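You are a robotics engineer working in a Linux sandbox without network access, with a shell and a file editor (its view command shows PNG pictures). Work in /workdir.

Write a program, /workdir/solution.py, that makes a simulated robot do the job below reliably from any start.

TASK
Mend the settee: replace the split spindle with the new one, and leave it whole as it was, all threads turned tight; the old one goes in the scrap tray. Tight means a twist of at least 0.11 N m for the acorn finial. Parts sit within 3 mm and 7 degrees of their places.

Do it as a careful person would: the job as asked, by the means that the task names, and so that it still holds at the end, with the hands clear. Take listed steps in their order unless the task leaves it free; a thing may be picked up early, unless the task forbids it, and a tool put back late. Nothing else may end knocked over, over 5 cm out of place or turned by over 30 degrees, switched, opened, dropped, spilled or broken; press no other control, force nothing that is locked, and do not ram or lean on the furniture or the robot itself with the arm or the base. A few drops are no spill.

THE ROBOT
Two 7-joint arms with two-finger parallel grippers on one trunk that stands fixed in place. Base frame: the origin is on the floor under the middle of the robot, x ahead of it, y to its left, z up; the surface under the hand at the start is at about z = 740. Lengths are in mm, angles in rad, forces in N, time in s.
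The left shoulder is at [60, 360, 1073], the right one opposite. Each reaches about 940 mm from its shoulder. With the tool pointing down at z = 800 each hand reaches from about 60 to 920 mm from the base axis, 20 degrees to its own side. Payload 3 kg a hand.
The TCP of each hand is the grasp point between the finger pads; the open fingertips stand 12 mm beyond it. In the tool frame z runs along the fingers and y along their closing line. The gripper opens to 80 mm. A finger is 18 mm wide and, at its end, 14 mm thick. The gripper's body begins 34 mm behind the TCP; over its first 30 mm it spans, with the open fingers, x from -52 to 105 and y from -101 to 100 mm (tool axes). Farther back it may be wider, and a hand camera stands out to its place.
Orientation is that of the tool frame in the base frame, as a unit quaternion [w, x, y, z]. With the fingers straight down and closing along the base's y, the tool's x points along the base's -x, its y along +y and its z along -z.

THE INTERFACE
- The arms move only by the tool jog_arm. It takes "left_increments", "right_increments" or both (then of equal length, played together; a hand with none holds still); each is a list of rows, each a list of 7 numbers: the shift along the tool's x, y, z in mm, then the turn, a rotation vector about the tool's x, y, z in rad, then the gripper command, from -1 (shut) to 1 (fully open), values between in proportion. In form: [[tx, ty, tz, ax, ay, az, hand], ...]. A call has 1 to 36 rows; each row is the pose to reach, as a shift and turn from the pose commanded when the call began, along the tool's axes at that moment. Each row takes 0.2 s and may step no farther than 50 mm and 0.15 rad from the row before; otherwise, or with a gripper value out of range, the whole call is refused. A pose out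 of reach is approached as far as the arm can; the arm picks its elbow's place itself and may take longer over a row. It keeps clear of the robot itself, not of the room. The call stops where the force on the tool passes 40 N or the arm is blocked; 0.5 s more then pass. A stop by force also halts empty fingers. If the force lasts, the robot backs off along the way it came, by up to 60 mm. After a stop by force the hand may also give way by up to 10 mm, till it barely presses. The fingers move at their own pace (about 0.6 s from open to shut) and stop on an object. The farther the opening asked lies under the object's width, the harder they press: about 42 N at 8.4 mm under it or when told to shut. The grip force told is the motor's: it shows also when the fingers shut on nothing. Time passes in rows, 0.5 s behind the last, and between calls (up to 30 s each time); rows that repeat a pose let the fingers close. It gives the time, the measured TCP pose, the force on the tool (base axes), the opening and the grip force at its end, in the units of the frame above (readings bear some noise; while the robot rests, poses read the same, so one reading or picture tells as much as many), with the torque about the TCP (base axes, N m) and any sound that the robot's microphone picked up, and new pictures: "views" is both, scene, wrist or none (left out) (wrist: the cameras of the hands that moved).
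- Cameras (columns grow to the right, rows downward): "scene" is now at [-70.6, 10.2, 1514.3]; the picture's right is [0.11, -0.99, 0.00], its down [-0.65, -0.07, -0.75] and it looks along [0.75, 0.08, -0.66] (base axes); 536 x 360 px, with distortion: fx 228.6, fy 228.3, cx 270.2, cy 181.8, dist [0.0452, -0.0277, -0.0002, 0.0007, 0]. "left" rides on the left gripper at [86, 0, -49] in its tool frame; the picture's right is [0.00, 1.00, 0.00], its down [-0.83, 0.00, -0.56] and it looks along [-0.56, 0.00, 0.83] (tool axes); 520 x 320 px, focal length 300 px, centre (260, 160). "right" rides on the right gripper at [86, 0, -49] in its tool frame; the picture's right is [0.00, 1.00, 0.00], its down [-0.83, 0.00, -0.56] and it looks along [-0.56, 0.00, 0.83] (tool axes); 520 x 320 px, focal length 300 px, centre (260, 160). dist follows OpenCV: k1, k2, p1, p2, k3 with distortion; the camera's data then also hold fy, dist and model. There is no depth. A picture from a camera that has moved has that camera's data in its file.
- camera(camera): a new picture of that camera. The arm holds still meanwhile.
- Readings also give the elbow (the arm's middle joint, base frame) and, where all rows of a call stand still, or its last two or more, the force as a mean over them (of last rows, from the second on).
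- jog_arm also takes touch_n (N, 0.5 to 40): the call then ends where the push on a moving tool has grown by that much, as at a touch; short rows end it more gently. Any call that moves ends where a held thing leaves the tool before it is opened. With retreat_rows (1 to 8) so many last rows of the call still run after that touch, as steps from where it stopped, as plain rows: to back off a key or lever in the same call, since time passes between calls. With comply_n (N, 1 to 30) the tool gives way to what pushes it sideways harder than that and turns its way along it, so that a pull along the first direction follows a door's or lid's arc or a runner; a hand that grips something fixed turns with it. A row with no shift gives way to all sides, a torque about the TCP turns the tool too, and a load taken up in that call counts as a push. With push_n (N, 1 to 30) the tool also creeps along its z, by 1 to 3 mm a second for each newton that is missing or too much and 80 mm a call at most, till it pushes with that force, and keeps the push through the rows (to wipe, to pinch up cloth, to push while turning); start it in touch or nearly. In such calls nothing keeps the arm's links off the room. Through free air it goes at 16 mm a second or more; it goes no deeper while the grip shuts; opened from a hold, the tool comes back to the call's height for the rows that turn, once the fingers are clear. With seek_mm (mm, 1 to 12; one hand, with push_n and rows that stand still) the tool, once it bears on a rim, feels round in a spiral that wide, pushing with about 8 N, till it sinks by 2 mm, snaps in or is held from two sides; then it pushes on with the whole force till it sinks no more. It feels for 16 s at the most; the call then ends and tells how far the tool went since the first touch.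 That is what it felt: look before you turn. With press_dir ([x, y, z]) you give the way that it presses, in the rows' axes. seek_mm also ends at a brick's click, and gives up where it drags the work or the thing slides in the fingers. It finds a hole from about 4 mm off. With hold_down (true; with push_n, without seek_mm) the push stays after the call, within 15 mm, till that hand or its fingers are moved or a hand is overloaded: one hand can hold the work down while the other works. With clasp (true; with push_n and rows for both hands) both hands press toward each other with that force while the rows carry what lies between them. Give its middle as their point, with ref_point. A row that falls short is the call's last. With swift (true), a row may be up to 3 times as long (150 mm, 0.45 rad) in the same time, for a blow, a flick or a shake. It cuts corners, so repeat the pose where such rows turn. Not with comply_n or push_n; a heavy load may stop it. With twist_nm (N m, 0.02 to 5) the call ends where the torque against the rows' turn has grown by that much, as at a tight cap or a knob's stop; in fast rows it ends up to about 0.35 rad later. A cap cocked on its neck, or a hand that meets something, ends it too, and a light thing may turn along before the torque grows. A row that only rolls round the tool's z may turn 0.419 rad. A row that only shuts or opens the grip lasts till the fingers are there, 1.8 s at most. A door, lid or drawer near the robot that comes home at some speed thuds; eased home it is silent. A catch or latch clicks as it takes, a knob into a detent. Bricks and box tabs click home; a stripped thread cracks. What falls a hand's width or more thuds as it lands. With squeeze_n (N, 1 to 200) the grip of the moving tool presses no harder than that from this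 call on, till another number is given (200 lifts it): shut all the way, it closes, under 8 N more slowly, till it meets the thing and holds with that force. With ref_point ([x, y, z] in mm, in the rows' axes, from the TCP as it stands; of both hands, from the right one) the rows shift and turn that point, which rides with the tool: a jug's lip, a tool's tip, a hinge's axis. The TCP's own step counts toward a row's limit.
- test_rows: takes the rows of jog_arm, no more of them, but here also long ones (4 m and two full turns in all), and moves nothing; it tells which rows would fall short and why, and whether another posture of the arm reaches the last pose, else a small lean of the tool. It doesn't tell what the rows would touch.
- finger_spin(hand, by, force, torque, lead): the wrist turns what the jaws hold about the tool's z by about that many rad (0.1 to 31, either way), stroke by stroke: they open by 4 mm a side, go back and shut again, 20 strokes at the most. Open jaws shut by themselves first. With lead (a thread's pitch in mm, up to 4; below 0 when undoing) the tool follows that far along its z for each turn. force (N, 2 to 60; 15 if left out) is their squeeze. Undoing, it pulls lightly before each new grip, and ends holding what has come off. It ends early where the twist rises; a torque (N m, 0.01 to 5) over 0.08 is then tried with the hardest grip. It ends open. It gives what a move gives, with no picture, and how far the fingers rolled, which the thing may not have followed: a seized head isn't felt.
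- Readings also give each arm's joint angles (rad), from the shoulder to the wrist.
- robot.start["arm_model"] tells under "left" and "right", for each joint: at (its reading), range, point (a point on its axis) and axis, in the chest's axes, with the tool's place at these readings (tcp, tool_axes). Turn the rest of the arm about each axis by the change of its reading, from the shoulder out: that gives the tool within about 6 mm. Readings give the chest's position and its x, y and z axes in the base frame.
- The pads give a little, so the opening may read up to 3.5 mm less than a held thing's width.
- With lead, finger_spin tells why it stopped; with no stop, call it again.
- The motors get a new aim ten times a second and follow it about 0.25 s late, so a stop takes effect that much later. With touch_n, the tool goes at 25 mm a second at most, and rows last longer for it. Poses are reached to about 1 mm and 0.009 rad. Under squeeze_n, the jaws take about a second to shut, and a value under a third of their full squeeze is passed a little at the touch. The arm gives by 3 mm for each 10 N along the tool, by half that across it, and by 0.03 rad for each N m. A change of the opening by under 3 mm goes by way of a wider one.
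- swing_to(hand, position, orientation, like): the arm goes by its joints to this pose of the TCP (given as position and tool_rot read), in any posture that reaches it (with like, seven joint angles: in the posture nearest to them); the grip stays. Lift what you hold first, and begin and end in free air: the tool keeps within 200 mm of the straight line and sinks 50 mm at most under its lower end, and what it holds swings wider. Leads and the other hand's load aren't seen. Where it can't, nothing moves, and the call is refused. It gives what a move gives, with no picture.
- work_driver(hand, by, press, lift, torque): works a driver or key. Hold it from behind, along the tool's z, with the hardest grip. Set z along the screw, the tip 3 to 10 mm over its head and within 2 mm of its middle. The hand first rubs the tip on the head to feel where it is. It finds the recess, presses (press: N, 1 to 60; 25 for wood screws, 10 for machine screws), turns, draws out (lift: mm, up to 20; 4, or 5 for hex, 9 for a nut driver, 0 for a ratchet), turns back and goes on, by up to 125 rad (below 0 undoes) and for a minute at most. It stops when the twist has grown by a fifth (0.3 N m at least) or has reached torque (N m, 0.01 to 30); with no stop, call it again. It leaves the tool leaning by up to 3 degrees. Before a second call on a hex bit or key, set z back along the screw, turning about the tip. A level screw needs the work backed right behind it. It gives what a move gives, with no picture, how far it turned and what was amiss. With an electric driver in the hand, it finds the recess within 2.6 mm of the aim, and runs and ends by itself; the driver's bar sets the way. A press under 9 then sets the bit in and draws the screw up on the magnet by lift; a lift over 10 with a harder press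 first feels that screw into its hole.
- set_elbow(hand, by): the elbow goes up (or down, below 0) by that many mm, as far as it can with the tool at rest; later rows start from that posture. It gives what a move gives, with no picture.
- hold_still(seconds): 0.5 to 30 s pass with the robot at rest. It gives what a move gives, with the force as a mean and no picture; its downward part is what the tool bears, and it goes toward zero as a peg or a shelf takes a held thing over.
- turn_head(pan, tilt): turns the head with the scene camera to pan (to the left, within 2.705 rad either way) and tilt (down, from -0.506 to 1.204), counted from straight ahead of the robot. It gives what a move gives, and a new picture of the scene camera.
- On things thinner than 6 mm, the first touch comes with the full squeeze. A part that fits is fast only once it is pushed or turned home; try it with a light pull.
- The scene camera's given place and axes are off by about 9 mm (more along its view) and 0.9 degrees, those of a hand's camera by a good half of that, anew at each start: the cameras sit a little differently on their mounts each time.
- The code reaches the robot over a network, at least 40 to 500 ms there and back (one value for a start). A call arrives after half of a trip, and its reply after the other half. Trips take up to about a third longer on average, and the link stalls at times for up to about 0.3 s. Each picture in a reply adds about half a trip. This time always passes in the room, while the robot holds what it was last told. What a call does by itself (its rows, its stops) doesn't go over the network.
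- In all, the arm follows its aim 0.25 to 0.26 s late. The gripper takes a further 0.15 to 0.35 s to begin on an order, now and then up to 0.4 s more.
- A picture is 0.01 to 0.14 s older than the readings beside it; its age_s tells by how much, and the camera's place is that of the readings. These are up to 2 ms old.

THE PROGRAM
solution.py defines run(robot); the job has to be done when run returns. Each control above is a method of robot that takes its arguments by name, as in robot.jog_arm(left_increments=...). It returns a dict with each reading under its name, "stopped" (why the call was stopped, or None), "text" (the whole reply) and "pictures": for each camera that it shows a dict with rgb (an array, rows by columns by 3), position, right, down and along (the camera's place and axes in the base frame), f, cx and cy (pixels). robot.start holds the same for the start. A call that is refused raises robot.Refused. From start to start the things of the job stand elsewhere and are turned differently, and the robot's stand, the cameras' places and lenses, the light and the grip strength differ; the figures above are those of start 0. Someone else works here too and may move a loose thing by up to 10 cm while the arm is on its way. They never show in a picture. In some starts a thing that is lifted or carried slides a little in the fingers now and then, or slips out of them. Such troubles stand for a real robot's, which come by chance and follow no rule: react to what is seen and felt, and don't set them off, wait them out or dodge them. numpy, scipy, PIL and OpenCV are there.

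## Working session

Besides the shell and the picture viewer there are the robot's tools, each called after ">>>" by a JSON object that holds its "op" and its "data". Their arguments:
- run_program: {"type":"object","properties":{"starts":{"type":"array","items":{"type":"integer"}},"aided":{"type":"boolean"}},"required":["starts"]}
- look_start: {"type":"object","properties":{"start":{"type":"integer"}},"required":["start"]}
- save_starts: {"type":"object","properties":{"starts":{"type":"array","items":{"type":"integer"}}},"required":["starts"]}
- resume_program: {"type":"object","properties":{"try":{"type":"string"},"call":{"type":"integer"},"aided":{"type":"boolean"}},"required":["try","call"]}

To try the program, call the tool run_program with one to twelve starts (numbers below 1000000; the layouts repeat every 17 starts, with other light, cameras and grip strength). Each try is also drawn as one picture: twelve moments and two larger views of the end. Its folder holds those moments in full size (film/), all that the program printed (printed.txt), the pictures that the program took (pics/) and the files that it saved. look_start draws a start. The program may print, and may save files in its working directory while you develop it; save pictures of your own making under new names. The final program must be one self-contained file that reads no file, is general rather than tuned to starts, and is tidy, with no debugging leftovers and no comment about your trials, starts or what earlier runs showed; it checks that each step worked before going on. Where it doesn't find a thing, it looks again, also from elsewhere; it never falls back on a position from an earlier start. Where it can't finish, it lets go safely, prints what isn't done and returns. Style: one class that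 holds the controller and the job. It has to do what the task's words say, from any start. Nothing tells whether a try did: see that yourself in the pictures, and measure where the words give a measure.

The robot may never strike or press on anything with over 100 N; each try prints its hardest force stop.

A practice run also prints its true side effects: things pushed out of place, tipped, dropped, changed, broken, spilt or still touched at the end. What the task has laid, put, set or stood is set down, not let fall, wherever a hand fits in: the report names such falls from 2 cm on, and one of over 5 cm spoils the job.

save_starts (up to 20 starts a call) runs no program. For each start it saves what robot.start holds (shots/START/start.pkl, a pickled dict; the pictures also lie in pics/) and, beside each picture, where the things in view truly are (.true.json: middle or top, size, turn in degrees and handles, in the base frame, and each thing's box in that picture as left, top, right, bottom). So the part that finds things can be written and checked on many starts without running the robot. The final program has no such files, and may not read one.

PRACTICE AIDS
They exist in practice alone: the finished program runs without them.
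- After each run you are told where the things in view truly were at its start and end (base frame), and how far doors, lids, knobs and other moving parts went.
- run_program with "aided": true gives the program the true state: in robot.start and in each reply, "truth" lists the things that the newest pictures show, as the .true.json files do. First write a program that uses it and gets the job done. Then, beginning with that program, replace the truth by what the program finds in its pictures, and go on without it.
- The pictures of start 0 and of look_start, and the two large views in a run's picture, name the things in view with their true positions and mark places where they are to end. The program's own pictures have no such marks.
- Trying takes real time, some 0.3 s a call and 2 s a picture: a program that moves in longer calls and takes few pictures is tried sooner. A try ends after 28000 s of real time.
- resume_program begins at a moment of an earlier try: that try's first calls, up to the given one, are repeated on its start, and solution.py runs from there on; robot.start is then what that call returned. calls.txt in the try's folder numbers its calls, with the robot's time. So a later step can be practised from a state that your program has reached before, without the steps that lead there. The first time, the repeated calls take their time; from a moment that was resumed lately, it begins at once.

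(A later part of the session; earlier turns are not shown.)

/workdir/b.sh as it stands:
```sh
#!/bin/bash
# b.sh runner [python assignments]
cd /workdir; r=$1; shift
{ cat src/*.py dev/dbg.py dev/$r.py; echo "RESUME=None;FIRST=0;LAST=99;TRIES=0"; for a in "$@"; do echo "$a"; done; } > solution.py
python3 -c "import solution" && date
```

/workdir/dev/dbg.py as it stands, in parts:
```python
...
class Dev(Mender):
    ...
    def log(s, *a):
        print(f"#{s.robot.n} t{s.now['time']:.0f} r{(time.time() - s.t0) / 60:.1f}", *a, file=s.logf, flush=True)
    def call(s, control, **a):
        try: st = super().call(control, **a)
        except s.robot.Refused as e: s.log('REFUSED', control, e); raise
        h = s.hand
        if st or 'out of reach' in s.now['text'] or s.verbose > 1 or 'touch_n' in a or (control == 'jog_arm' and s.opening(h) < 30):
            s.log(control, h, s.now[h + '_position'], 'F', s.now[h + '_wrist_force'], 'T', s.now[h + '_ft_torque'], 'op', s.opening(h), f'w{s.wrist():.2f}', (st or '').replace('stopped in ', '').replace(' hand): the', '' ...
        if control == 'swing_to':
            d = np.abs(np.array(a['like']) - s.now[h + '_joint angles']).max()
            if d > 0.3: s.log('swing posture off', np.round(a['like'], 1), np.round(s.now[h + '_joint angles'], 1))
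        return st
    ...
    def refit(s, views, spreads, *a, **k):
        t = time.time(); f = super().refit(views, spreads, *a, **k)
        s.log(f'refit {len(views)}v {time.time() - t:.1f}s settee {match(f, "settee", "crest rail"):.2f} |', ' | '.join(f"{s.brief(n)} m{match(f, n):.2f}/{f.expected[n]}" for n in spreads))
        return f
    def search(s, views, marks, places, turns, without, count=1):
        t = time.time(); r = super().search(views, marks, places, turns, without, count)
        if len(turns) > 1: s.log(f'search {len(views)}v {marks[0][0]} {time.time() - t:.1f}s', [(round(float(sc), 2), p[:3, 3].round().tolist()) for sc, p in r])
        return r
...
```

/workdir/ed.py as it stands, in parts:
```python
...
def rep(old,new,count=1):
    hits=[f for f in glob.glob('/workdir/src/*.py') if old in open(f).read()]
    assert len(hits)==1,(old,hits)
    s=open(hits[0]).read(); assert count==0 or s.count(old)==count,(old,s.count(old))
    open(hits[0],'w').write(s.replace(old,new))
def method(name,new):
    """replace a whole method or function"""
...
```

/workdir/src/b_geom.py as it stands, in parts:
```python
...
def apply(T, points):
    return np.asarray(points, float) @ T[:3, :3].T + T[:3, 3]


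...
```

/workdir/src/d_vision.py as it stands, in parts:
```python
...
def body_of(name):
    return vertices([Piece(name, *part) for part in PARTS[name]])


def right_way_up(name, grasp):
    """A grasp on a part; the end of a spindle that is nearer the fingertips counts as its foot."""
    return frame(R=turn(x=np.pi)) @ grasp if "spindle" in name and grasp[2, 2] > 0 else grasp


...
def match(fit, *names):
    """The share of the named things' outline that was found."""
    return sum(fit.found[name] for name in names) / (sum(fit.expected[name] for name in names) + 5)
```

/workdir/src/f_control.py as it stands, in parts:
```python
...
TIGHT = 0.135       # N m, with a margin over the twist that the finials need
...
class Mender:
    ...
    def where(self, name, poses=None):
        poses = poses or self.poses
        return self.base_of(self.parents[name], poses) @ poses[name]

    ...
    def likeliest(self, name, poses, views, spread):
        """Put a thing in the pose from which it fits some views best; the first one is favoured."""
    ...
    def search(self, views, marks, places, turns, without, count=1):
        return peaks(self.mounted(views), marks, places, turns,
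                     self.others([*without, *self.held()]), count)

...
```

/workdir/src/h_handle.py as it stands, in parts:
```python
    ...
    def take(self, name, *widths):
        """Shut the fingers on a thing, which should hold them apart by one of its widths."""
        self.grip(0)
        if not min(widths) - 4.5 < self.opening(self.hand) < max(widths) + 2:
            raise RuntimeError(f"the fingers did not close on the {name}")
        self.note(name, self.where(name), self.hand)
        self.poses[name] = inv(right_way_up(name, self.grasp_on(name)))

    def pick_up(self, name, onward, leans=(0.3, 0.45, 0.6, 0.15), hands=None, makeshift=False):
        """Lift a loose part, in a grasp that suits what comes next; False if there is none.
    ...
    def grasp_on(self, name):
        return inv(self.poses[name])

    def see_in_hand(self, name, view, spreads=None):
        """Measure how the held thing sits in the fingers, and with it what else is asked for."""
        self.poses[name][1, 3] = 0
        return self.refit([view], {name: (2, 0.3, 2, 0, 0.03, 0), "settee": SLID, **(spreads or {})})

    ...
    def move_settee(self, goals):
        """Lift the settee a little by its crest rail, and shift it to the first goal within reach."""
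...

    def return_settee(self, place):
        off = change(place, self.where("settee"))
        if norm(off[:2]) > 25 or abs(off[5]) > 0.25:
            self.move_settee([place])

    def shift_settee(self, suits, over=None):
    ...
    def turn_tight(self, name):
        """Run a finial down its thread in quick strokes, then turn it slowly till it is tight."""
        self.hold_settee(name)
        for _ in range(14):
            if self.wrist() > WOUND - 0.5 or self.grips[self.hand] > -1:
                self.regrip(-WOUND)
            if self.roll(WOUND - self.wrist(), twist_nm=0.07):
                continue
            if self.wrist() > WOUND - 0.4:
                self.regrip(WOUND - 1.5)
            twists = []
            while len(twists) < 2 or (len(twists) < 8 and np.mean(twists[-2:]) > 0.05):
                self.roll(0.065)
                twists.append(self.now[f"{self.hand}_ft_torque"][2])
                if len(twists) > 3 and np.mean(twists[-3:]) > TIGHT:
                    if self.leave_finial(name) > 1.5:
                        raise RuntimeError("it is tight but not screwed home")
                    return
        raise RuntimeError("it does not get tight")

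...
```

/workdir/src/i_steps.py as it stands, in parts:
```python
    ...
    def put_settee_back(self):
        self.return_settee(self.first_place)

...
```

```bash
cd /workdir && grep -h "sound" runs/03[02]_*/log.txt | sed 's/.*\[.sound/sound/' | sort | uniq -c | head; cat > t23.py <<'EOF'
import re, glob, sys, numpy as np
for f in sorted(sum((glob.glob(f'runs/{b}_start*/log.txt') for b in sys.argv[1:]), [])):
    seqs, cur, last = [], [], None
    for l in open(f):
        m = re.search(r'jog_arm (left|right) \[(.*?)\] F \[(.*?)\] T \[(.*?)\] op (\S+) w(\S+)', l)
        if not m: continue
        w, tz, op = float(m[6]), float(m[4].replace(',', ' ').split()[2]), float(m[5])
        if 25.8 < op < 28 and last is not None and 0.04 < w - last < 0.09: cur.append(tz)
        else:
            if len(cur) >= 3: seqs.append(cur)
            cur = []
        last = w
    print(f[5:16], ' | '.join(' '.join(f'{t:.2f}' for t in s) for s in seqs))
EOF
python3 t23.py 030 032
```

```text
030_start51 0.09 0.17 0.22 0.13 | 0.08 0.11 0.13 0.11 0.30
030_start52 0.12 0.22 0.12 0.21 | 0.10 0.10 0.14 0.22
030_start53 
030_start54 0.10 0.13 0.10 0.16 0.19 | 0.16 0.15 0.11 0.14 0.29
030_start55 
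030_start56 0.12 0.21 0.17 0.14 | 0.09 0.19 0.17 0.18
030_start57 0.14 0.12 0.16 0.46 | 0.11 0.12 0.15 0.08 0.21
030_start58 0.11 0.14 0.16 0.17 | 0.06 0.12 0.15 0.16
030_start59 0.05 0.08 0.14 0.16 0.20 | 0.15 0.13 0.14 0.20
030_start60 0.09 0.10 0.08 0.12 0.19 0.50 | 0.07 0.09 0.13 0.12 0.12 0.09 0.43
030_start61 0.10 0.18 0.15 0.39 | 0.19 0.15 0.16 0.24
030_start62 0.10 0.10 0.11 0.22 | 0.09 0.13 0.12 0.15 0.16
032_start53 0.07 0.14 0.08 0.11 0.16 0.44 | 0.10 0.18 0.16 0.17
032_start55 0.15 0.13 0.20 0.20 | 0.11 0.19 0.13 0.35
032_start63 0.07 0.13 0.19 0.13 | 0.10 0.14 0.19 0.11
032_start64 0.14 0.14 0.22 0.14 | 0.17 0.06 0.16 0.15 0.15
032_start65 0.15 0.14 0.17 0.12 | 0.06 0.01 0.02 0.08 0.12 0.11 0.14 0.26
032_start66 0.15 0.17 0.17 0.29 | 0.08 0.11 0.11 0.18 0.23
032_start67 0.06 0.11 0.20 0.18 | 0.11 0.12 0.18 0.27
032_start68 0.07 0.13 0.12 0.17 | 0.04 0.11 0.11 0.14 0.13 0.20
```

```bash
cd /workdir && cat > e_tmp.py <<'EOF'
from ed import *
rep('''        self.poses[name][1, 3] = 0
        return self.refit([view], {name: (2,''', '''        return self.refit([view], {name: (2,''')
rep('''        self.poses[name] = inv(right_way_up(name, self.grasp_on(name)))
''', '''        self.poses[name] = inv(right_way_up(name, self.grasp_on(name)))
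        self.poses[name][1, 3] = 0      # the fingers centre it
''')
rep('''                if len(twists) > 3 and np.mean(twists[-3:]) > TIGHT:''',
    '''                if twists[-1] > 2 * TIGHT or (len(twists) > 3 and np.mean(twists[-3:]) > TIGHT):''')
method('return_settee', '''    def return_settee(self, place):
        corners = body_of("settee")
        if norm(apply(place, corners) - apply(self.where("settee"), corners), axis=1).max() > 20:
            self.move_settee([place])
''')
EOF
python3 e_tmp.py && python3 - <<'EOF'
s=open('/workdir/dev/dbg.py').read()
s=s.replace("or 'touch_n' in a or", "or 'touch_n' in a or control == 'hold_still' or")
s=s.replace("""        t = time.time(); f = super().refit(views, spreads, *a, **k)
""","""        t = time.time(); f = super().refit(views, spreads, *a, **k)
        if a and a[0] == (5, 2): s.shares.append(f'{match(f, *spreads):.1f}'); return f
""")
s=s.replace("""    def search(s, views""","""    def likeliest(s, name, *a):
        s.shares = []; super().likeliest(name, *a); s.log('likeliest', name, ' '.join(s.shares))
    def search(s, views""")
open('/workdir/dev/dbg.py','w').write(s)
EOF
awk 'length > 112 {print FILENAME": "FNR": "length}' src/*.py; python3 -m pyflakes --version; cat src/*.py > /tmp/all.py; python3 - <<'EOF'
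import ast, re
src = open('/tmp/all.py').read(); t = ast.parse(src)
names = [n.name for n in ast.walk(t) if isinstance(n, ast.FunctionDef)]
names += [x.id for n in t.body if isinstance(n, ast.Assign) for tg in n.targets for x in ast.walk(tg) if isinstance(x, ast.Name)]
names += [a.asname or a.name for n in t.body if isinstance(n, (ast.Import, ast.ImportFrom)) for a in n.names]
print([n for n in names if len(re.findall(r'\b' + re.escape(n) + r'\b', src)) < 2])
print(max(len(l) for l in src.split('\n')), sum(len(l) > 100 for l in src.split('\n')))
EOF
./b.sh r_steps
```

```text
src/f_control.py: 123: 117
['__init__']
117 53
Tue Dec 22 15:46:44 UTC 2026
python3.13: No module named pyflakes
```

>>> {"op": "run_program", "data": {"starts": [69,70,71,72,73,74,75,76,77,78,79,80]}}

```text
start 69: the program ran to its end; ended at 687 s after 373 calls; force stops 0; side effects: none; picture: runs/033_start69/film.png
truly, at the start (base frame, mm): settee seat middle [646.0, 84.0, 851.0], turned -58.0 degrees; long back rod middle [646.0, 159.0, 878.0], turned -58.0 degrees; long back rod middle [668.0, 123.0, 878.0], turned -58.0 degrees; long back rod middle [691.0, 88.0, 878.0], turned -58.0 degrees; long back rod middle [713.0, 52.0, 878.0], turned -58.0 degrees; spindle middle [556.0, 151.0, 847.0], turned -58.0 degrees; spindle middle [453.0, 132.0, 774.0], turned -48.0 degrees; arm rest middle [590.0, 173.0, 876.0], turned -58.0 degrees; post bobbin middle [623.0, 194.0, 907.0], turned -58.0 degrees; arm rest middle [702.0, -5.0, 876.0], turned -58.0 degrees; post bobbin middle [736.0, 17.0, 907.0], turned -58.0 degrees; crest rail middle [679.0, 105.0, 943.0], turned -58.0 degrees; acorn finial middle [623.0, 194.0, 972.0], turned -58.0 degrees; acorn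 finial middle [736.0, 17.0, 972.0], turned -58.0 degrees; split spindle middle [668.0, -26.0, 847.0], turned -58.0 degrees; doll scrap tray top [590.0, -150.0, 744.0], turned -90.0 degrees
truly, at the end (base frame, mm): settee seat middle [643.0, 88.0, 851.0], turned -60.0 degrees; long back rod middle [646.0, 162.0, 878.0], turned -60.0 degrees; long back rod middle [667.0, 126.0, 878.0], turned -60.0 degrees; long back rod middle [688.0, 90.0, 878.0], turned -60.0 degrees; long back rod middle [709.0, 53.0, 878.0], turned -61.0 degrees; spindle middle [556.0, 159.0, 847.0], turned -60.0 degrees; spindle middle [661.0, -23.0, 847.0], turned 104.0 degrees; arm rest middle [591.0, 178.0, 876.0], turned -60.0 degrees; post bobbin middle [625.0, 199.0, 907.0], turned -62.0 degrees; arm rest middle [696.0, -3.0, 876.0], turned -60.0 degrees; post bobbin middle [730.0, 17.0, 907.0], turned -57.0 degrees; crest rail middle [677.0, 108.0, 943.0], turned -60.0 degrees; acorn finial middle [625.0, 199.0, 972.0], turned -60.0 degrees; acorn finial middle [730.0, 17.0, 972.0], turned 92.0 degrees; split spindle middle [581.0, -157.0, 753.0], turned 113.0 degrees; doll scrap tray top [591.0, -150.0, 744.0], turned -90.0 degrees
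Trying to find the parts: the views of the settee do not agree
The settee is mended.
calls 373 pics 74 time 686.7

start 70: the program ran to its end; ended at 684 s after 353 calls; force stops 0; side effects: none; picture: runs/033_start70/film.png
truly, at the start (base frame, mm): settee seat middle [661.0, 116.0, 851.0], turned -132.0 degrees; long back rod middle [733.0, 136.0, 878.0], turned -132.0 degrees; long back rod middle [705.0, 105.0, 878.0], turned -132.0 degrees; long back rod middle [677.0, 73.0, 878.0], turned -132.0 degrees; long back rod middle [649.0, 42.0, 878.0], turned -132.0 degrees; spindle middle [701.0, 221.0, 847.0], turned -132.0 degrees; spindle middle [497.0, 59.0, 774.0], turned -150.0 degrees; arm rest middle [731.0, 194.0, 876.0], turned -132.0 degrees; post bobbin middle [761.0, 168.0, 907.0], turned -132.0 degrees; arm rest middle [591.0, 37.0, 876.0], turned -132.0 degrees; post bobbin middle [621.0, 11.0, 907.0], turned -132.0 degrees; crest rail middle [691.0, 89.0, 943.0], turned -132.0 degrees; acorn finial middle [761.0, 168.0, 972.0], turned -132.0 degrees; acorn finial middle [621.0, 11.0, 972.0], turned -132.0 degrees; split spindle middle [561.0, 64.0, 847.0], turned -132.0 degrees; doll scrap tray top [590.0, -150.0, 744.0], turned -90.0 degrees
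truly, at the end (base frame, mm): settee seat middle [661.0, 113.0, 851.0], turned -132.0 degrees; long back rod middle [733.0, 132.0, 878.0], turned -132.0 degrees; long back rod middle [704.0, 101.0, 878.0], turned -132.0 degrees; long back rod middle [676.0, 71.0, 878.0], turned -132.0 degrees; long back rod middle [648.0, 40.0, 878.0], turned -132.0 degrees; spindle middle [702.0, 217.0, 847.0], turned -132.0 degrees; spindle middle [560.0, 62.0, 847.0], turned -157.0 degrees; arm rest middle [731.0, 190.0, 876.0], turned -132.0 degrees; post bobbin middle [761.0, 164.0, 907.0], turned -133.0 degrees; arm rest middle [590.0, 35.0, 876.0], turned -132.0 degrees; post bobbin middle [619.0, 9.0, 907.0], turned -110.0 degrees; crest rail middle [690.0, 86.0, 943.0], turned -132.0 degrees; acorn finial middle [761.0, 164.0, 972.0], turned -129.0 degrees; acorn finial middle [620.0, 8.0, 972.0], turned 165.0 degrees; split spindle middle [600.0, -148.0, 754.0], turned -90.0 degrees; doll scrap tray top [590.0, -150.0, 744.0], turned -90.0 degrees
Trying to swing the arm rest aside: the right arm rest slipped out of the fingers
The settee is mended.
calls 353 pics 66 time 683.9

start 71: the program ran to its end; ended at 722 s after 362 calls; force stops 0; side effects: none; picture: runs/033_start71/film.png
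truly, at the start (base frame, mm): settee seat middle [412.0, 24.0, 851.0], turned -96.0 degrees; long back rod middle [458.0, 83.0, 878.0], turned -96.0 degrees; long back rod middle [454.0, 41.0, 878.0], turned -96.0 degrees; long back rod middle [450.0, -1.0, 878.0], turned -96.0 degrees; long back rod middle [445.0, -43.0, 878.0], turned -96.0 degrees; spindle middle [383.0, 133.0, 847.0], turned -96.0 degrees; spindle middle [675.0, -21.0, 774.0], turned -170.0 degrees; arm rest middle [423.0, 128.0, 876.0], turned -96.0 degrees; post bobbin middle [462.0, 124.0, 907.0], turned -96.0 degrees; arm rest middle [401.0, -80.0, 876.0], turned -96.0 degrees; post bobbin middle [441.0, -85.0, 907.0], turned -96.0 degrees; crest rail middle [452.0, 20.0, 943.0], turned -96.0 degrees; acorn finial middle [462.0, 124.0, 972.0], turned -96.0 degrees; acorn finial middle [441.0, -85.0, 972.0], turned -96.0 degrees; split spindle middle [361.0, -76.0, 847.0], turned -96.0 degrees; doll scrap tray top [667.0, -115.0, 744.0], turned 16.0 degrees
truly, at the end (base frame, mm): settee seat middle [411.0, 25.0, 851.0], turned -99.0 degrees; long back rod middle [461.0, 81.0, 878.0], turned -99.0 degrees; long back rod middle [454.0, 39.0, 878.0], turned -99.0 degrees; long back rod middle [448.0, -2.0, 878.0], turned -99.0 degrees; long back rod middle [441.0, -44.0, 878.0], turned -99.0 degrees; spindle middle [389.0, 135.0, 847.0], turned -99.0 degrees; spindle middle [355.0, -72.0, 847.0], turned -52.0 degrees; arm rest middle [428.0, 129.0, 876.0], turned -100.0 degrees; post bobbin middle [467.0, 122.0, 907.0], turned -100.0 degrees; arm rest middle [395.0, -78.0, 876.0], turned -99.0 degrees; post bobbin middle [434.0, -85.0, 907.0], turned -103.0 degrees; crest rail middle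 [451.0, 19.0, 943.0], turned -99.0 degrees; acorn finial middle [468.0, 122.0, 972.0], turned -99.0 degrees; acorn finial middle [434.0, -85.0, 972.0], turned 100.0 degrees; split spindle middle [665.0, -119.0, 754.0], turned -179.0 degrees; doll scrap tray top [667.0, -115.0, 744.0], turned 16.0 degrees
Trying to put the split spindle in the scrap tray: the split spindle does not come out
The settee is mended.
calls 362 pics 66 time 722.0

start 72: the program ran to its end; ended at 687 s after 356 calls; force stops 0; side effects: none; picture: runs/033_start72/film.png
truly, at the start (base frame, mm): settee seat middle [477.0, 5.0, 851.0], turned -91.0 degrees; long back rod middle [517.0, 68.0, 878.0], turned -91.0 degrees; long back rod middle [517.0, 26.0, 878.0], turned -91.0 degrees; long back rod middle [516.0, -16.0, 878.0], turned -91.0 degrees; long back rod middle [516.0, -58.0, 878.0], turned -91.0 degrees; spindle middle [437.0, 111.0, 847.0], turned -91.0 degrees; spindle middle [687.0, 78.0, 774.0], turned 32.0 degrees; arm rest middle [477.0, 110.0, 876.0], turned -91.0 degrees; post bobbin middle [517.0, 110.0, 907.0], turned -91.0 degrees; arm rest middle [476.0, -100.0, 876.0], turned -91.0 degrees; post bobbin middle [516.0, -100.0, 907.0], turned -91.0 degrees; crest rail middle [516.0, 5.0, 943.0], turned -91.0 degrees; acorn finial middle [517.0, 110.0, 972.0], turned -91.0 degrees; acorn finial middle [516.0, -100.0, 972.0], turned -91.0 degrees; split spindle middle [436.0, -99.0, 847.0], turned -91.0 degrees; doll scrap tray top [693.0, -96.0, 744.0], turned -31.0 degrees
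truly, at the end (base frame, mm): settee seat middle [480.0, 5.0, 851.0], turned -93.0 degrees; long back rod middle [523.0, 66.0, 878.0], turned -93.0 degrees; long back rod middle [520.0, 24.0, 878.0], turned -92.0 degrees; long back rod middle [519.0, -17.0, 878.0], turned -93.0 degrees; long back rod middle [517.0, -59.0, 878.0], turned -93.0 degrees; spindle middle [444.0, 112.0, 847.0], turned -92.0 degrees; spindle middle [435.0, -98.0, 847.0], turned -158.0 degrees; arm rest middle [485.0, 110.0, 876.0], turned -93.0 degrees; post bobbin middle [524.0, 108.0, 907.0], turned -93.0 degrees; arm rest middle [475.0, -100.0, 876.0], turned -93.0 degrees; post bobbin middle [515.0, -101.0, 907.0], turned -74.0 degrees; crest rail middle [520.0, 4.0, 943.0], turned -92.0 degrees; acorn finial middle [524.0, 108.0, 972.0], turned -93.0 degrees; acorn finial middle [515.0, -102.0, 972.0], turned 40.0 degrees; split spindle middle [696.0, -110.0, 753.0], turned 180.0 degrees; doll scrap tray top [693.0, -96.0, 744.0], turned -32.0 degrees
The settee is mended.
calls 356 pics 61 time 686.7

start 73: the program ran to its end; ended at 731 s after 369 calls; force stops 0; side effects: none; picture: runs/033_start73/film.png
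truly, at the start (base frame, mm): settee seat middle [586.0, 14.0, 851.0], turned -80.0 degrees; long back rod middle [614.0, 83.0, 878.0], turned -80.0 degrees; long back rod middle [621.0, 42.0, 878.0], turned -80.0 degrees; long back rod middle [629.0, 0.0, 878.0], turned -80.0 degrees; long back rod middle [636.0, -41.0, 878.0], turned -80.0 degrees; spindle middle [528.0, 110.0, 847.0], turned -80.0 degrees; spindle middle [626.0, 168.0, 774.0], turned 12.0 degrees; arm rest middle [567.0, 117.0, 876.0], turned -80.0 degrees; post bobbin middle [606.0, 124.0, 907.0], turned -80.0 degrees; arm rest middle [605.0, -89.0, 876.0], turned -80.0 degrees; post bobbin middle [644.0, -82.0, 907.0], turned -80.0 degrees; crest rail middle [625.0, 21.0, 943.0], turned -80.0 degrees; acorn finial middle [606.0, 124.0, 972.0], turned -80.0 degrees; acorn finial middle [644.0, -82.0, 972.0], turned -80.0 degrees; split spindle middle [565.0, -97.0, 847.0], turned -80.0 degrees; doll scrap tray top [640.0, -200.0, 744.0], turned -90.0 degrees
truly, at the end (base frame, mm): settee seat middle [586.0, 11.0, 851.0], turned -82.0 degrees; long back rod middle [617.0, 79.0, 878.0], turned -82.0 degrees; long back rod middle [622.0, 38.0, 878.0], turned -81.0 degrees; long back rod middle [629.0, -4.0, 878.0], turned -82.0 degrees; long back rod middle [634.0, -45.0, 878.0], turned -83.0 degrees; spindle middle [531.0, 109.0, 847.0], turned -81.0 degrees; spindle middle [561.0, -99.0, 847.0], turned 131.0 degrees; arm rest middle [571.0, 115.0, 876.0], turned -82.0 degrees; post bobbin middle [610.0, 121.0, 907.0], turned -83.0 degrees; arm rest middle [600.0, -93.0, 876.0], turned -82.0 degrees; post bobbin middle [640.0, -87.0, 907.0], turned -73.0 degrees; crest rail middle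 [625.0, 17.0, 943.0], turned -82.0 degrees; acorn finial middle [610.0, 121.0, 972.0], turned -81.0 degrees; acorn finial middle [640.0, -87.0, 972.0], turned 94.0 degrees; split spindle middle [638.0, -208.0, 754.0], turned 158.0 degrees; doll scrap tray top [640.0, -200.0, 744.0], turned -90.0 degrees
Trying to fit the new spindle: it found no way there; nothing moved
The settee is mended.
calls 369 pics 63 time 730.8

start 74: the program ran to its end; ended at 725 s after 366 calls; force stops 0; side effects: none; picture: runs/033_start74/film.png
truly, at the start (base frame, mm): settee seat middle [665.0, -85.0, 851.0], turned -115.0 degrees; long back rod middle [728.0, -45.0, 878.0], turned -115.0 degrees; long back rod middle [710.0, -83.0, 878.0], turned -115.0 degrees; long back rod middle [693.0, -121.0, 878.0], turned -115.0 degrees; long back rod middle [675.0, -159.0, 878.0], turned -115.0 degrees; spindle middle [673.0, 27.0, 847.0], turned -115.0 degrees; spindle middle [520.0, -95.0, 774.0], turned -162.0 degrees; arm rest middle [710.0, 10.0, 876.0], turned -115.0 degrees; post bobbin middle [746.0, -7.0, 907.0], turned -115.0 degrees; arm rest middle [621.0, -181.0, 876.0], turned -115.0 degrees; post bobbin middle [657.0, -197.0, 907.0], turned -115.0 degrees; crest rail middle [701.0, -102.0, 943.0], turned -115.0 degrees; acorn finial middle [746.0, -7.0, 972.0], turned -115.0 degrees; acorn finial middle [657.0, -197.0, 972.0], turned -115.0 degrees; split spindle middle [585.0, -164.0, 847.0], turned -115.0 degrees; doll scrap tray top [682.0, -310.0, 744.0], turned 162.0 degrees
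truly, at the end (base frame, mm): settee seat middle [663.0, -85.0, 851.0], turned -112.0 degrees; long back rod middle [724.0, -42.0, 878.0], turned -112.0 degrees; long back rod middle [708.0, -81.0, 878.0], turned -112.0 degrees; long back rod middle [693.0, -120.0, 878.0], turned -112.0 degrees; long back rod middle [677.0, -159.0, 878.0], turned -111.0 degrees; spindle middle [666.0, 27.0, 847.0], turned -112.0 degrees; spindle middle [587.0, -168.0, 847.0], turned 152.0 degrees; arm rest middle [702.0, 12.0, 876.0], turned -112.0 degrees; post bobbin middle [739.0, -3.0, 907.0], turned -113.0 degrees; arm rest middle [624.0, -183.0, 876.0], turned -112.0 degrees; post bobbin middle [661.0, -198.0, 907.0], turned -98.0 degrees; crest rail middle [700.0, -100.0, 943.0], turned -112.0 degrees; acorn finial middle [739.0, -3.0, 972.0], turned -112.0 degrees; acorn finial middle [661.0, -198.0, 972.0], turned 60.0 degrees; split spindle middle [685.0, -322.0, 754.0], turned -180.0 degrees; doll scrap tray top [682.0, -310.0, 744.0], turned 162.0 degrees
The settee is mended.
calls 366 pics 66 time 725.0

start 75: the program ran to its end; ended at 784 s after 390 calls; force stops 0; side effects: none; picture: runs/033_start75/film.png
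truly, at the start (base frame, mm): settee seat middle [629.0, 5.0, 851.0], turned -109.0 degrees; long back rod middle [687.0, 51.0, 878.0], turned -109.0 degrees; long back rod middle [673.0, 12.0, 878.0], turned -109.0 degrees; long back rod middle [660.0, -28.0, 878.0], turned -109.0 degrees; long back rod middle [646.0, -68.0, 878.0], turned -109.0 degrees; spindle middle [625.0, 117.0, 847.0], turned -109.0 degrees; spindle middle [654.0, 279.0, 774.0], turned -23.0 degrees; arm rest middle [663.0, 104.0, 876.0], turned -109.0 degrees; post bobbin middle [701.0, 91.0, 907.0], turned -109.0 degrees; arm rest middle [594.0, -94.0, 876.0], turned -109.0 degrees; post bobbin middle [632.0, -107.0, 907.0], turned -109.0 degrees; crest rail middle [666.0, -8.0, 943.0], turned -109.0 degrees; acorn finial middle [701.0, 91.0, 972.0], turned -109.0 degrees; acorn finial middle [632.0, -108.0, 972.0], turned -109.0 degrees; split spindle middle [557.0, -81.0, 847.0], turned -109.0 degrees; doll scrap tray top [674.0, -208.0, 744.0], turned 4.0 degrees
truly, at the end (base frame, mm): settee seat middle [633.0, 3.0, 851.0], turned -109.0 degrees; long back rod middle [692.0, 49.0, 878.0], turned -109.0 degrees; long back rod middle [678.0, 10.0, 878.0], turned -111.0 degrees; long back rod middle [664.0, -29.0, 878.0], turned -111.0 degrees; long back rod middle [650.0, -69.0, 878.0], turned -110.0 degrees; spindle middle [630.0, 115.0, 847.0], turned -109.0 degrees; spindle middle [561.0, -83.0, 847.0], turned 149.0 degrees; arm rest middle [668.0, 102.0, 876.0], turned -109.0 degrees; post bobbin middle [706.0, 89.0, 907.0], turned -114.0 degrees; arm rest middle [599.0, -96.0, 876.0], turned -110.0 degrees; post bobbin middle [636.0, -109.0, 907.0], turned -99.0 degrees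; crest rail middle [671.0, -10.0, 943.0], turned -109.0 degrees; acorn finial middle [706.0, 89.0, 972.0], turned -107.0 degrees; acorn finial middle [636.0, -109.0, 972.0], turned -155.0 degrees; split spindle middle [667.0, -212.0, 754.0], turned 179.0 degrees; doll scrap tray top [674.0, -207.0, 744.0], turned 4.0 degrees
Trying to take the near finial off: the right finial slipped out of the fingers
The settee is mended.
calls 390 pics 70 time 783.9

start 76: the program ran to its end; ended at 668 s after 340 calls; force stops 0; side effects: none; picture: runs/033_start76/film.png
truly, at the start (base frame, mm): settee seat middle [658.0, -44.0, 851.0], turned -93.0 degrees; long back rod middle [701.0, 17.0, 878.0], turned -93.0 degrees; long back rod middle [699.0, -25.0, 878.0], turned -93.0 degrees; long back rod middle [697.0, -67.0, 878.0], turned -93.0 degrees; long back rod middle [695.0, -109.0, 878.0], turned -93.0 degrees; spindle middle [624.0, 63.0, 847.0], turned -93.0 degrees; spindle middle [505.0, 232.0, 774.0], turned 131.0 degrees; arm rest middle [664.0, 61.0, 876.0], turned -93.0 degrees; post bobbin middle [704.0, 59.0, 907.0], turned -93.0 degrees; arm rest middle [652.0, -149.0, 876.0], turned -93.0 degrees; post bobbin middle [692.0, -151.0, 907.0], turned -93.0 degrees; crest rail middle [698.0, -46.0, 943.0], turned -93.0 degrees; acorn finial middle [704.0, 59.0, 972.0], turned -93.0 degrees; acorn finial middle [692.0, -151.0, 972.0], turned -93.0 degrees; split spindle middle [612.0, -147.0, 847.0], turned -93.0 degrees; doll scrap tray top [590.0, -250.0, 744.0], turned -90.0 degrees
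truly, at the end (base frame, mm): settee seat middle [657.0, -46.0, 851.0], turned -96.0 degrees; long back rod middle [703.0, 13.0, 878.0], turned -96.0 degrees; long back rod middle [698.0, -29.0, 878.0], turned -95.0 degrees; long back rod middle [694.0, -70.0, 878.0], turned -95.0 degrees; long back rod middle [690.0, -112.0, 878.0], turned -95.0 degrees; spindle middle [627.0, 63.0, 847.0], turned -95.0 degrees; spindle middle [607.0, -146.0, 847.0], turned -42.0 degrees; arm rest middle [666.0, 59.0, 876.0], turned -95.0 degrees; post bobbin middle [706.0, 55.0, 907.0], turned -97.0 degrees; arm rest middle [646.0, -150.0, 876.0], turned -96.0 degrees; post bobbin middle [686.0, -154.0, 907.0], turned -88.0 degrees; crest rail middle [696.0, -50.0, 943.0], turned -95.0 degrees; acorn finial middle [707.0, 55.0, 972.0], turned -96.0 degrees; acorn finial middle [686.0, -154.0, 972.0], turned -99.0 degrees; split spindle middle [588.0, -261.0, 753.0], turned -155.0 degrees; doll scrap tray top [590.0, -250.0, 744.0], turned -90.0 degrees
The settee is mended.
calls 340 pics 61 time 667.4

start 77: the program ran to its end; ended at 731 s after 407 calls; force stops 0; side effects: none; picture: runs/033_start77/film.png
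truly, at the start (base frame, mm): settee seat middle [609.0, -57.0, 851.0], turned -81.0 degrees; long back rod middle [639.0, 11.0, 878.0], turned -81.0 degrees; long back rod middle [645.0, -31.0, 878.0], turned -81.0 degrees; long back rod middle [651.0, -72.0, 878.0], turned -81.0 degrees; long back rod middle [658.0, -114.0, 878.0], turned -81.0 degrees; spindle middle [553.0, 40.0, 847.0], turned -81.0 degrees; spindle middle [749.0, 88.0, 774.0], turned -46.0 degrees; arm rest middle [593.0, 46.0, 876.0], turned -81.0 degrees; post bobbin middle [632.0, 53.0, 907.0], turned -81.0 degrees; arm rest middle [625.0, -161.0, 876.0], turned -81.0 degrees; post bobbin middle [664.0, -155.0, 907.0], turned -81.0 degrees; crest rail middle [648.0, -51.0, 943.0], turned -81.0 degrees; acorn finial middle [632.0, 53.0, 972.0], turned -81.0 degrees; acorn finial middle [664.0, -155.0, 972.0], turned -81.0 degrees; split spindle middle [585.0, -167.0, 847.0], turned -81.0 degrees; doll scrap tray top [640.0, -300.0, 744.0], turned -90.0 degrees
truly, at the end (base frame, mm): settee seat middle [606.0, -53.0, 851.0], turned -83.0 degrees; long back rod middle [638.0, 15.0, 878.0], turned -83.0 degrees; long back rod middle [643.0, -27.0, 878.0], turned -83.0 degrees; long back rod middle [649.0, -68.0, 878.0], turned -83.0 degrees; long back rod middle [654.0, -110.0, 878.0], turned -84.0 degrees; spindle middle [553.0, 46.0, 847.0], turned -83.0 degrees; spindle middle [580.0, -162.0, 847.0], turned 68.0 degrees; arm rest middle [593.0, 52.0, 876.0], turned -83.0 degrees; post bobbin middle [632.0, 57.0, 907.0], turned -84.0 degrees; arm rest middle [620.0, -157.0, 876.0], turned -83.0 degrees; post bobbin middle [659.0, -151.0, 907.0], turned -74.0 degrees; crest rail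 middle [646.0, -47.0, 943.0], turned -83.0 degrees; acorn finial middle [632.0, 57.0, 972.0], turned -82.0 degrees; acorn finial middle [659.0, -152.0, 972.0], turned 98.0 degrees; split spindle middle [648.0, -296.0, 753.0], turned -111.0 degrees; doll scrap tray top [640.0, -300.0, 744.0], turned -90.0 degrees
Trying to screw the near finial on: the right finial is not where it was
The settee is mended.
calls 407 pics 75 time 730.5

start 78: the program ran to its end; ended at 721 s after 397 calls; force stops 0; side effects: none; picture: runs/033_start78/film.png
truly, at the start (base frame, mm): settee seat middle [705.0, -91.0, 851.0], turned -111.0 degrees; long back rod middle [764.0, -46.0, 878.0], turned -111.0 degrees; long back rod middle [749.0, -85.0, 878.0], turned -111.0 degrees; long back rod middle [735.0, -124.0, 878.0], turned -111.0 degrees; long back rod middle [720.0, -164.0, 878.0], turned -111.0 degrees; spindle middle [705.0, 22.0, 847.0], turned -111.0 degrees; spindle middle [508.0, 105.0, 774.0], turned -165.0 degrees; arm rest middle [742.0, 8.0, 876.0], turned -111.0 degrees; post bobbin middle [779.0, -7.0, 907.0], turned -111.0 degrees; arm rest middle [667.0, -189.0, 876.0], turned -111.0 degrees; post bobbin middle [705.0, -203.0, 907.0], turned -111.0 degrees; crest rail middle [742.0, -105.0, 943.0], turned -111.0 degrees; acorn finial middle [779.0, -7.0, 972.0], turned -111.0 degrees; acorn finial middle [705.0, -203.0, 972.0], turned -111.0 degrees; split spindle middle [630.0, -174.0, 847.0], turned -111.0 degrees; doll scrap tray top [485.0, -122.0, 744.0], turned -171.0 degrees
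truly, at the end (base frame, mm): settee seat middle [713.0, -92.0, 851.0], turned -111.0 degrees; long back rod middle [773.0, -48.0, 878.0], turned -111.0 degrees; long back rod middle [757.0, -87.0, 878.0], turned -110.0 degrees; long back rod middle [742.0, -126.0, 878.0], turned -111.0 degrees; long back rod middle [728.0, -165.0, 878.0], turned -111.0 degrees; spindle middle [713.0, 20.0, 847.0], turned -110.0 degrees; spindle middle [638.0, -176.0, 847.0], turned -33.0 degrees; arm rest middle [750.0, 6.0, 876.0], turned -111.0 degrees; post bobbin middle [788.0, -9.0, 907.0], turned -112.0 degrees; arm rest middle [675.0, -190.0, 876.0], turned -111.0 degrees; post bobbin middle [713.0, -205.0, 907.0], turned -111.0 degrees; crest rail middle [750.0, -107.0, 943.0], turned -111.0 degrees; acorn finial middle [788.0, -9.0, 972.0], turned -109.0 degrees; acorn finial middle [712.0, -205.0, 972.0], turned -41.0 degrees; split spindle middle [492.0, -118.0, 754.0], turned 6.0 degrees; doll scrap tray top [485.0, -122.0, 744.0], turned -171.0 degrees
Trying to tighten the far finial: the left finial is not where it was
The settee is mended.
calls 397 pics 74 time 720.5

start 79: the program ran to its end; ended at 1035 s after 522 calls; force stops 0; side effects: none; picture: runs/033_start79/film.png
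truly, at the start (base frame, mm): settee seat middle [617.0, -30.0, 851.0], turned -111.0 degrees; long back rod middle [677.0, 14.0, 878.0], turned -111.0 degrees; long back rod middle [662.0, -25.0, 878.0], turned -111.0 degrees; long back rod middle [646.0, -64.0, 878.0], turned -111.0 degrees; long back rod middle [631.0, -103.0, 878.0], turned -111.0 degrees; spindle middle [618.0, 83.0, 847.0], turned -111.0 degrees; spindle middle [612.0, 146.0, 774.0], turned -168.0 degrees; arm rest middle [655.0, 68.0, 876.0], turned -111.0 degrees; post bobbin middle [692.0, 53.0, 907.0], turned -111.0 degrees; arm rest middle [578.0, -128.0, 876.0], turned -111.0 degrees; post bobbin middle [615.0, -142.0, 907.0], turned -111.0 degrees; crest rail middle [654.0, -44.0, 943.0], turned -111.0 degrees; acorn finial middle [692.0, 53.0, 972.0], turned -111.0 degrees; acorn finial middle [616.0, -142.0, 972.0], turned -111.0 degrees; split spindle middle [541.0, -113.0, 847.0], turned -111.0 degrees; doll scrap tray top [590.0, -250.0, 744.0], turned -90.0 degrees
truly, at the end (base frame, mm): settee seat middle [621.0, -34.0, 851.0], turned -114.0 degrees; long back rod middle [684.0, 7.0, 878.0], turned -114.0 degrees; long back rod middle [666.0, -31.0, 878.0], turned -113.0 degrees; long back rod middle [649.0, -69.0, 878.0], turned -114.0 degrees; long back rod middle [632.0, -107.0, 878.0], turned -115.0 degrees; spindle middle [628.0, 78.0, 847.0], turned -115.0 degrees; spindle middle [542.0, -113.0, 847.0], turned -64.0 degrees; arm rest middle [664.0, 62.0, 876.0], turned -114.0 degrees; post bobbin middle [701.0, 46.0, 907.0], turned -115.0 degrees; arm rest middle [578.0, -129.0, 876.0], turned -114.0 degrees; post bobbin middle [615.0, -146.0, 907.0], turned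 -119.0 degrees; crest rail middle [658.0, -50.0, 943.0], turned -114.0 degrees; acorn finial middle [701.0, 46.0, 972.0], turned -114.0 degrees; acorn finial middle [615.0, -146.0, 972.0], turned 111.0 degrees; split spindle middle [594.0, -258.0, 753.0], turned -136.0 degrees; doll scrap tray top [590.0, -250.0, 744.0], turned -90.0 degrees
Trying to fit the new spindle: stopped (left hand): the held thing left the tool; the commanded pose is now the measured one
Trying to screw the near finial on: stopped (right hand): the held thing left the tool; the commanded pose is now the measured one
The settee is mended.
calls 522 pics 105 time 1035.2

start 80: the program ran to its end; ended at 847 s after 397 calls; force stops 0; side effects: none; picture: runs/033_start80/film.png
truly, at the start (base frame, mm): settee seat middle [717.0, 12.0, 851.0], turned -126.0 degrees; long back rod middle [787.0, 39.0, 878.0], turned -126.0 degrees; long back rod middle [762.0, 5.0, 878.0], turned -126.0 degrees; long back rod middle [737.0, -29.0, 878.0], turned -126.0 degrees; long back rod middle [713.0, -63.0, 878.0], turned -126.0 degrees; spindle middle [747.0, 120.0, 847.0], turned -126.0 degrees; spindle middle [654.0, 256.0, 774.0], turned 155.0 degrees; arm rest middle [779.0, 97.0, 876.0], turned -126.0 degrees; post bobbin middle [811.0, 73.0, 907.0], turned -126.0 degrees; arm rest middle [656.0, -73.0, 876.0], turned -126.0 degrees; post bobbin middle [688.0, -97.0, 907.0], turned -126.0 degrees; crest rail middle [750.0, -12.0, 943.0], turned -126.0 degrees; acorn finial middle [811.0, 73.0, 972.0], turned -126.0 degrees; acorn finial middle [688.0, -97.0, 972.0], turned -126.0 degrees; split spindle middle [623.0, -50.0, 847.0], turned -126.0 degrees; doll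 scrap tray top [588.0, -211.0, 744.0], turned -28.0 degrees
truly, at the end (base frame, mm): settee seat middle [719.0, 10.0, 851.0], turned -126.0 degrees; long back rod middle [788.0, 38.0, 878.0], turned -125.0 degrees; long back rod middle [764.0, 4.0, 878.0], turned -125.0 degrees; long back rod middle [739.0, -30.0, 878.0], turned -127.0 degrees; long back rod middle [715.0, -64.0, 878.0], turned -128.0 degrees; spindle middle [748.0, 119.0, 847.0], turned -125.0 degrees; spindle middle [625.0, -52.0, 847.0], turned -119.0 degrees; arm rest middle [780.0, 96.0, 876.0], turned -126.0 degrees; post bobbin middle [812.0, 72.0, 907.0], turned -125.0 degrees; arm rest middle [658.0, -75.0, 876.0], turned -125.0 degrees; post bobbin middle [691.0, -99.0, 907.0], turned -112.0 degrees; crest rail middle [751.0, -13.0, 943.0], turned -126.0 degrees; acorn finial middle [813.0, 72.0, 972.0], turned -126.0 degrees; acorn finial middle [690.0, -99.0, 972.0], turned -10.0 degrees; split spindle middle [588.0, -225.0, 754.0], turned -157.0 degrees; doll scrap tray top [588.0, -211.0, 744.0], turned -28.0 degrees
Trying to put the split spindle in the scrap tray: the split spindle does not come out
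The settee is mended.
calls 397 pics 74 time 846.4
```

```bash
cd /workdir; cp -r src old/src_033; wc -l src/*.py; ls runs | tail -20
```

```text
   20 src/a_head.py
  101 src/b_geom.py
  106 src/c_model.py
  254 src/d_vision.py
  103 src/e_arm.py
  359 src/f_control.py
  180 src/g_find.py
  392 src/h_handle.py
  283 src/i_steps.py
 1798 total
032_start53
032_start55
032_start63
032_start64
032_start65
032_start66
032_start67
032_start68
033_start69
033_start70
033_start71
033_start72
033_start73
033_start74
033_start75
033_start76
033_start77
033_start78
033_start79
033_start80
```

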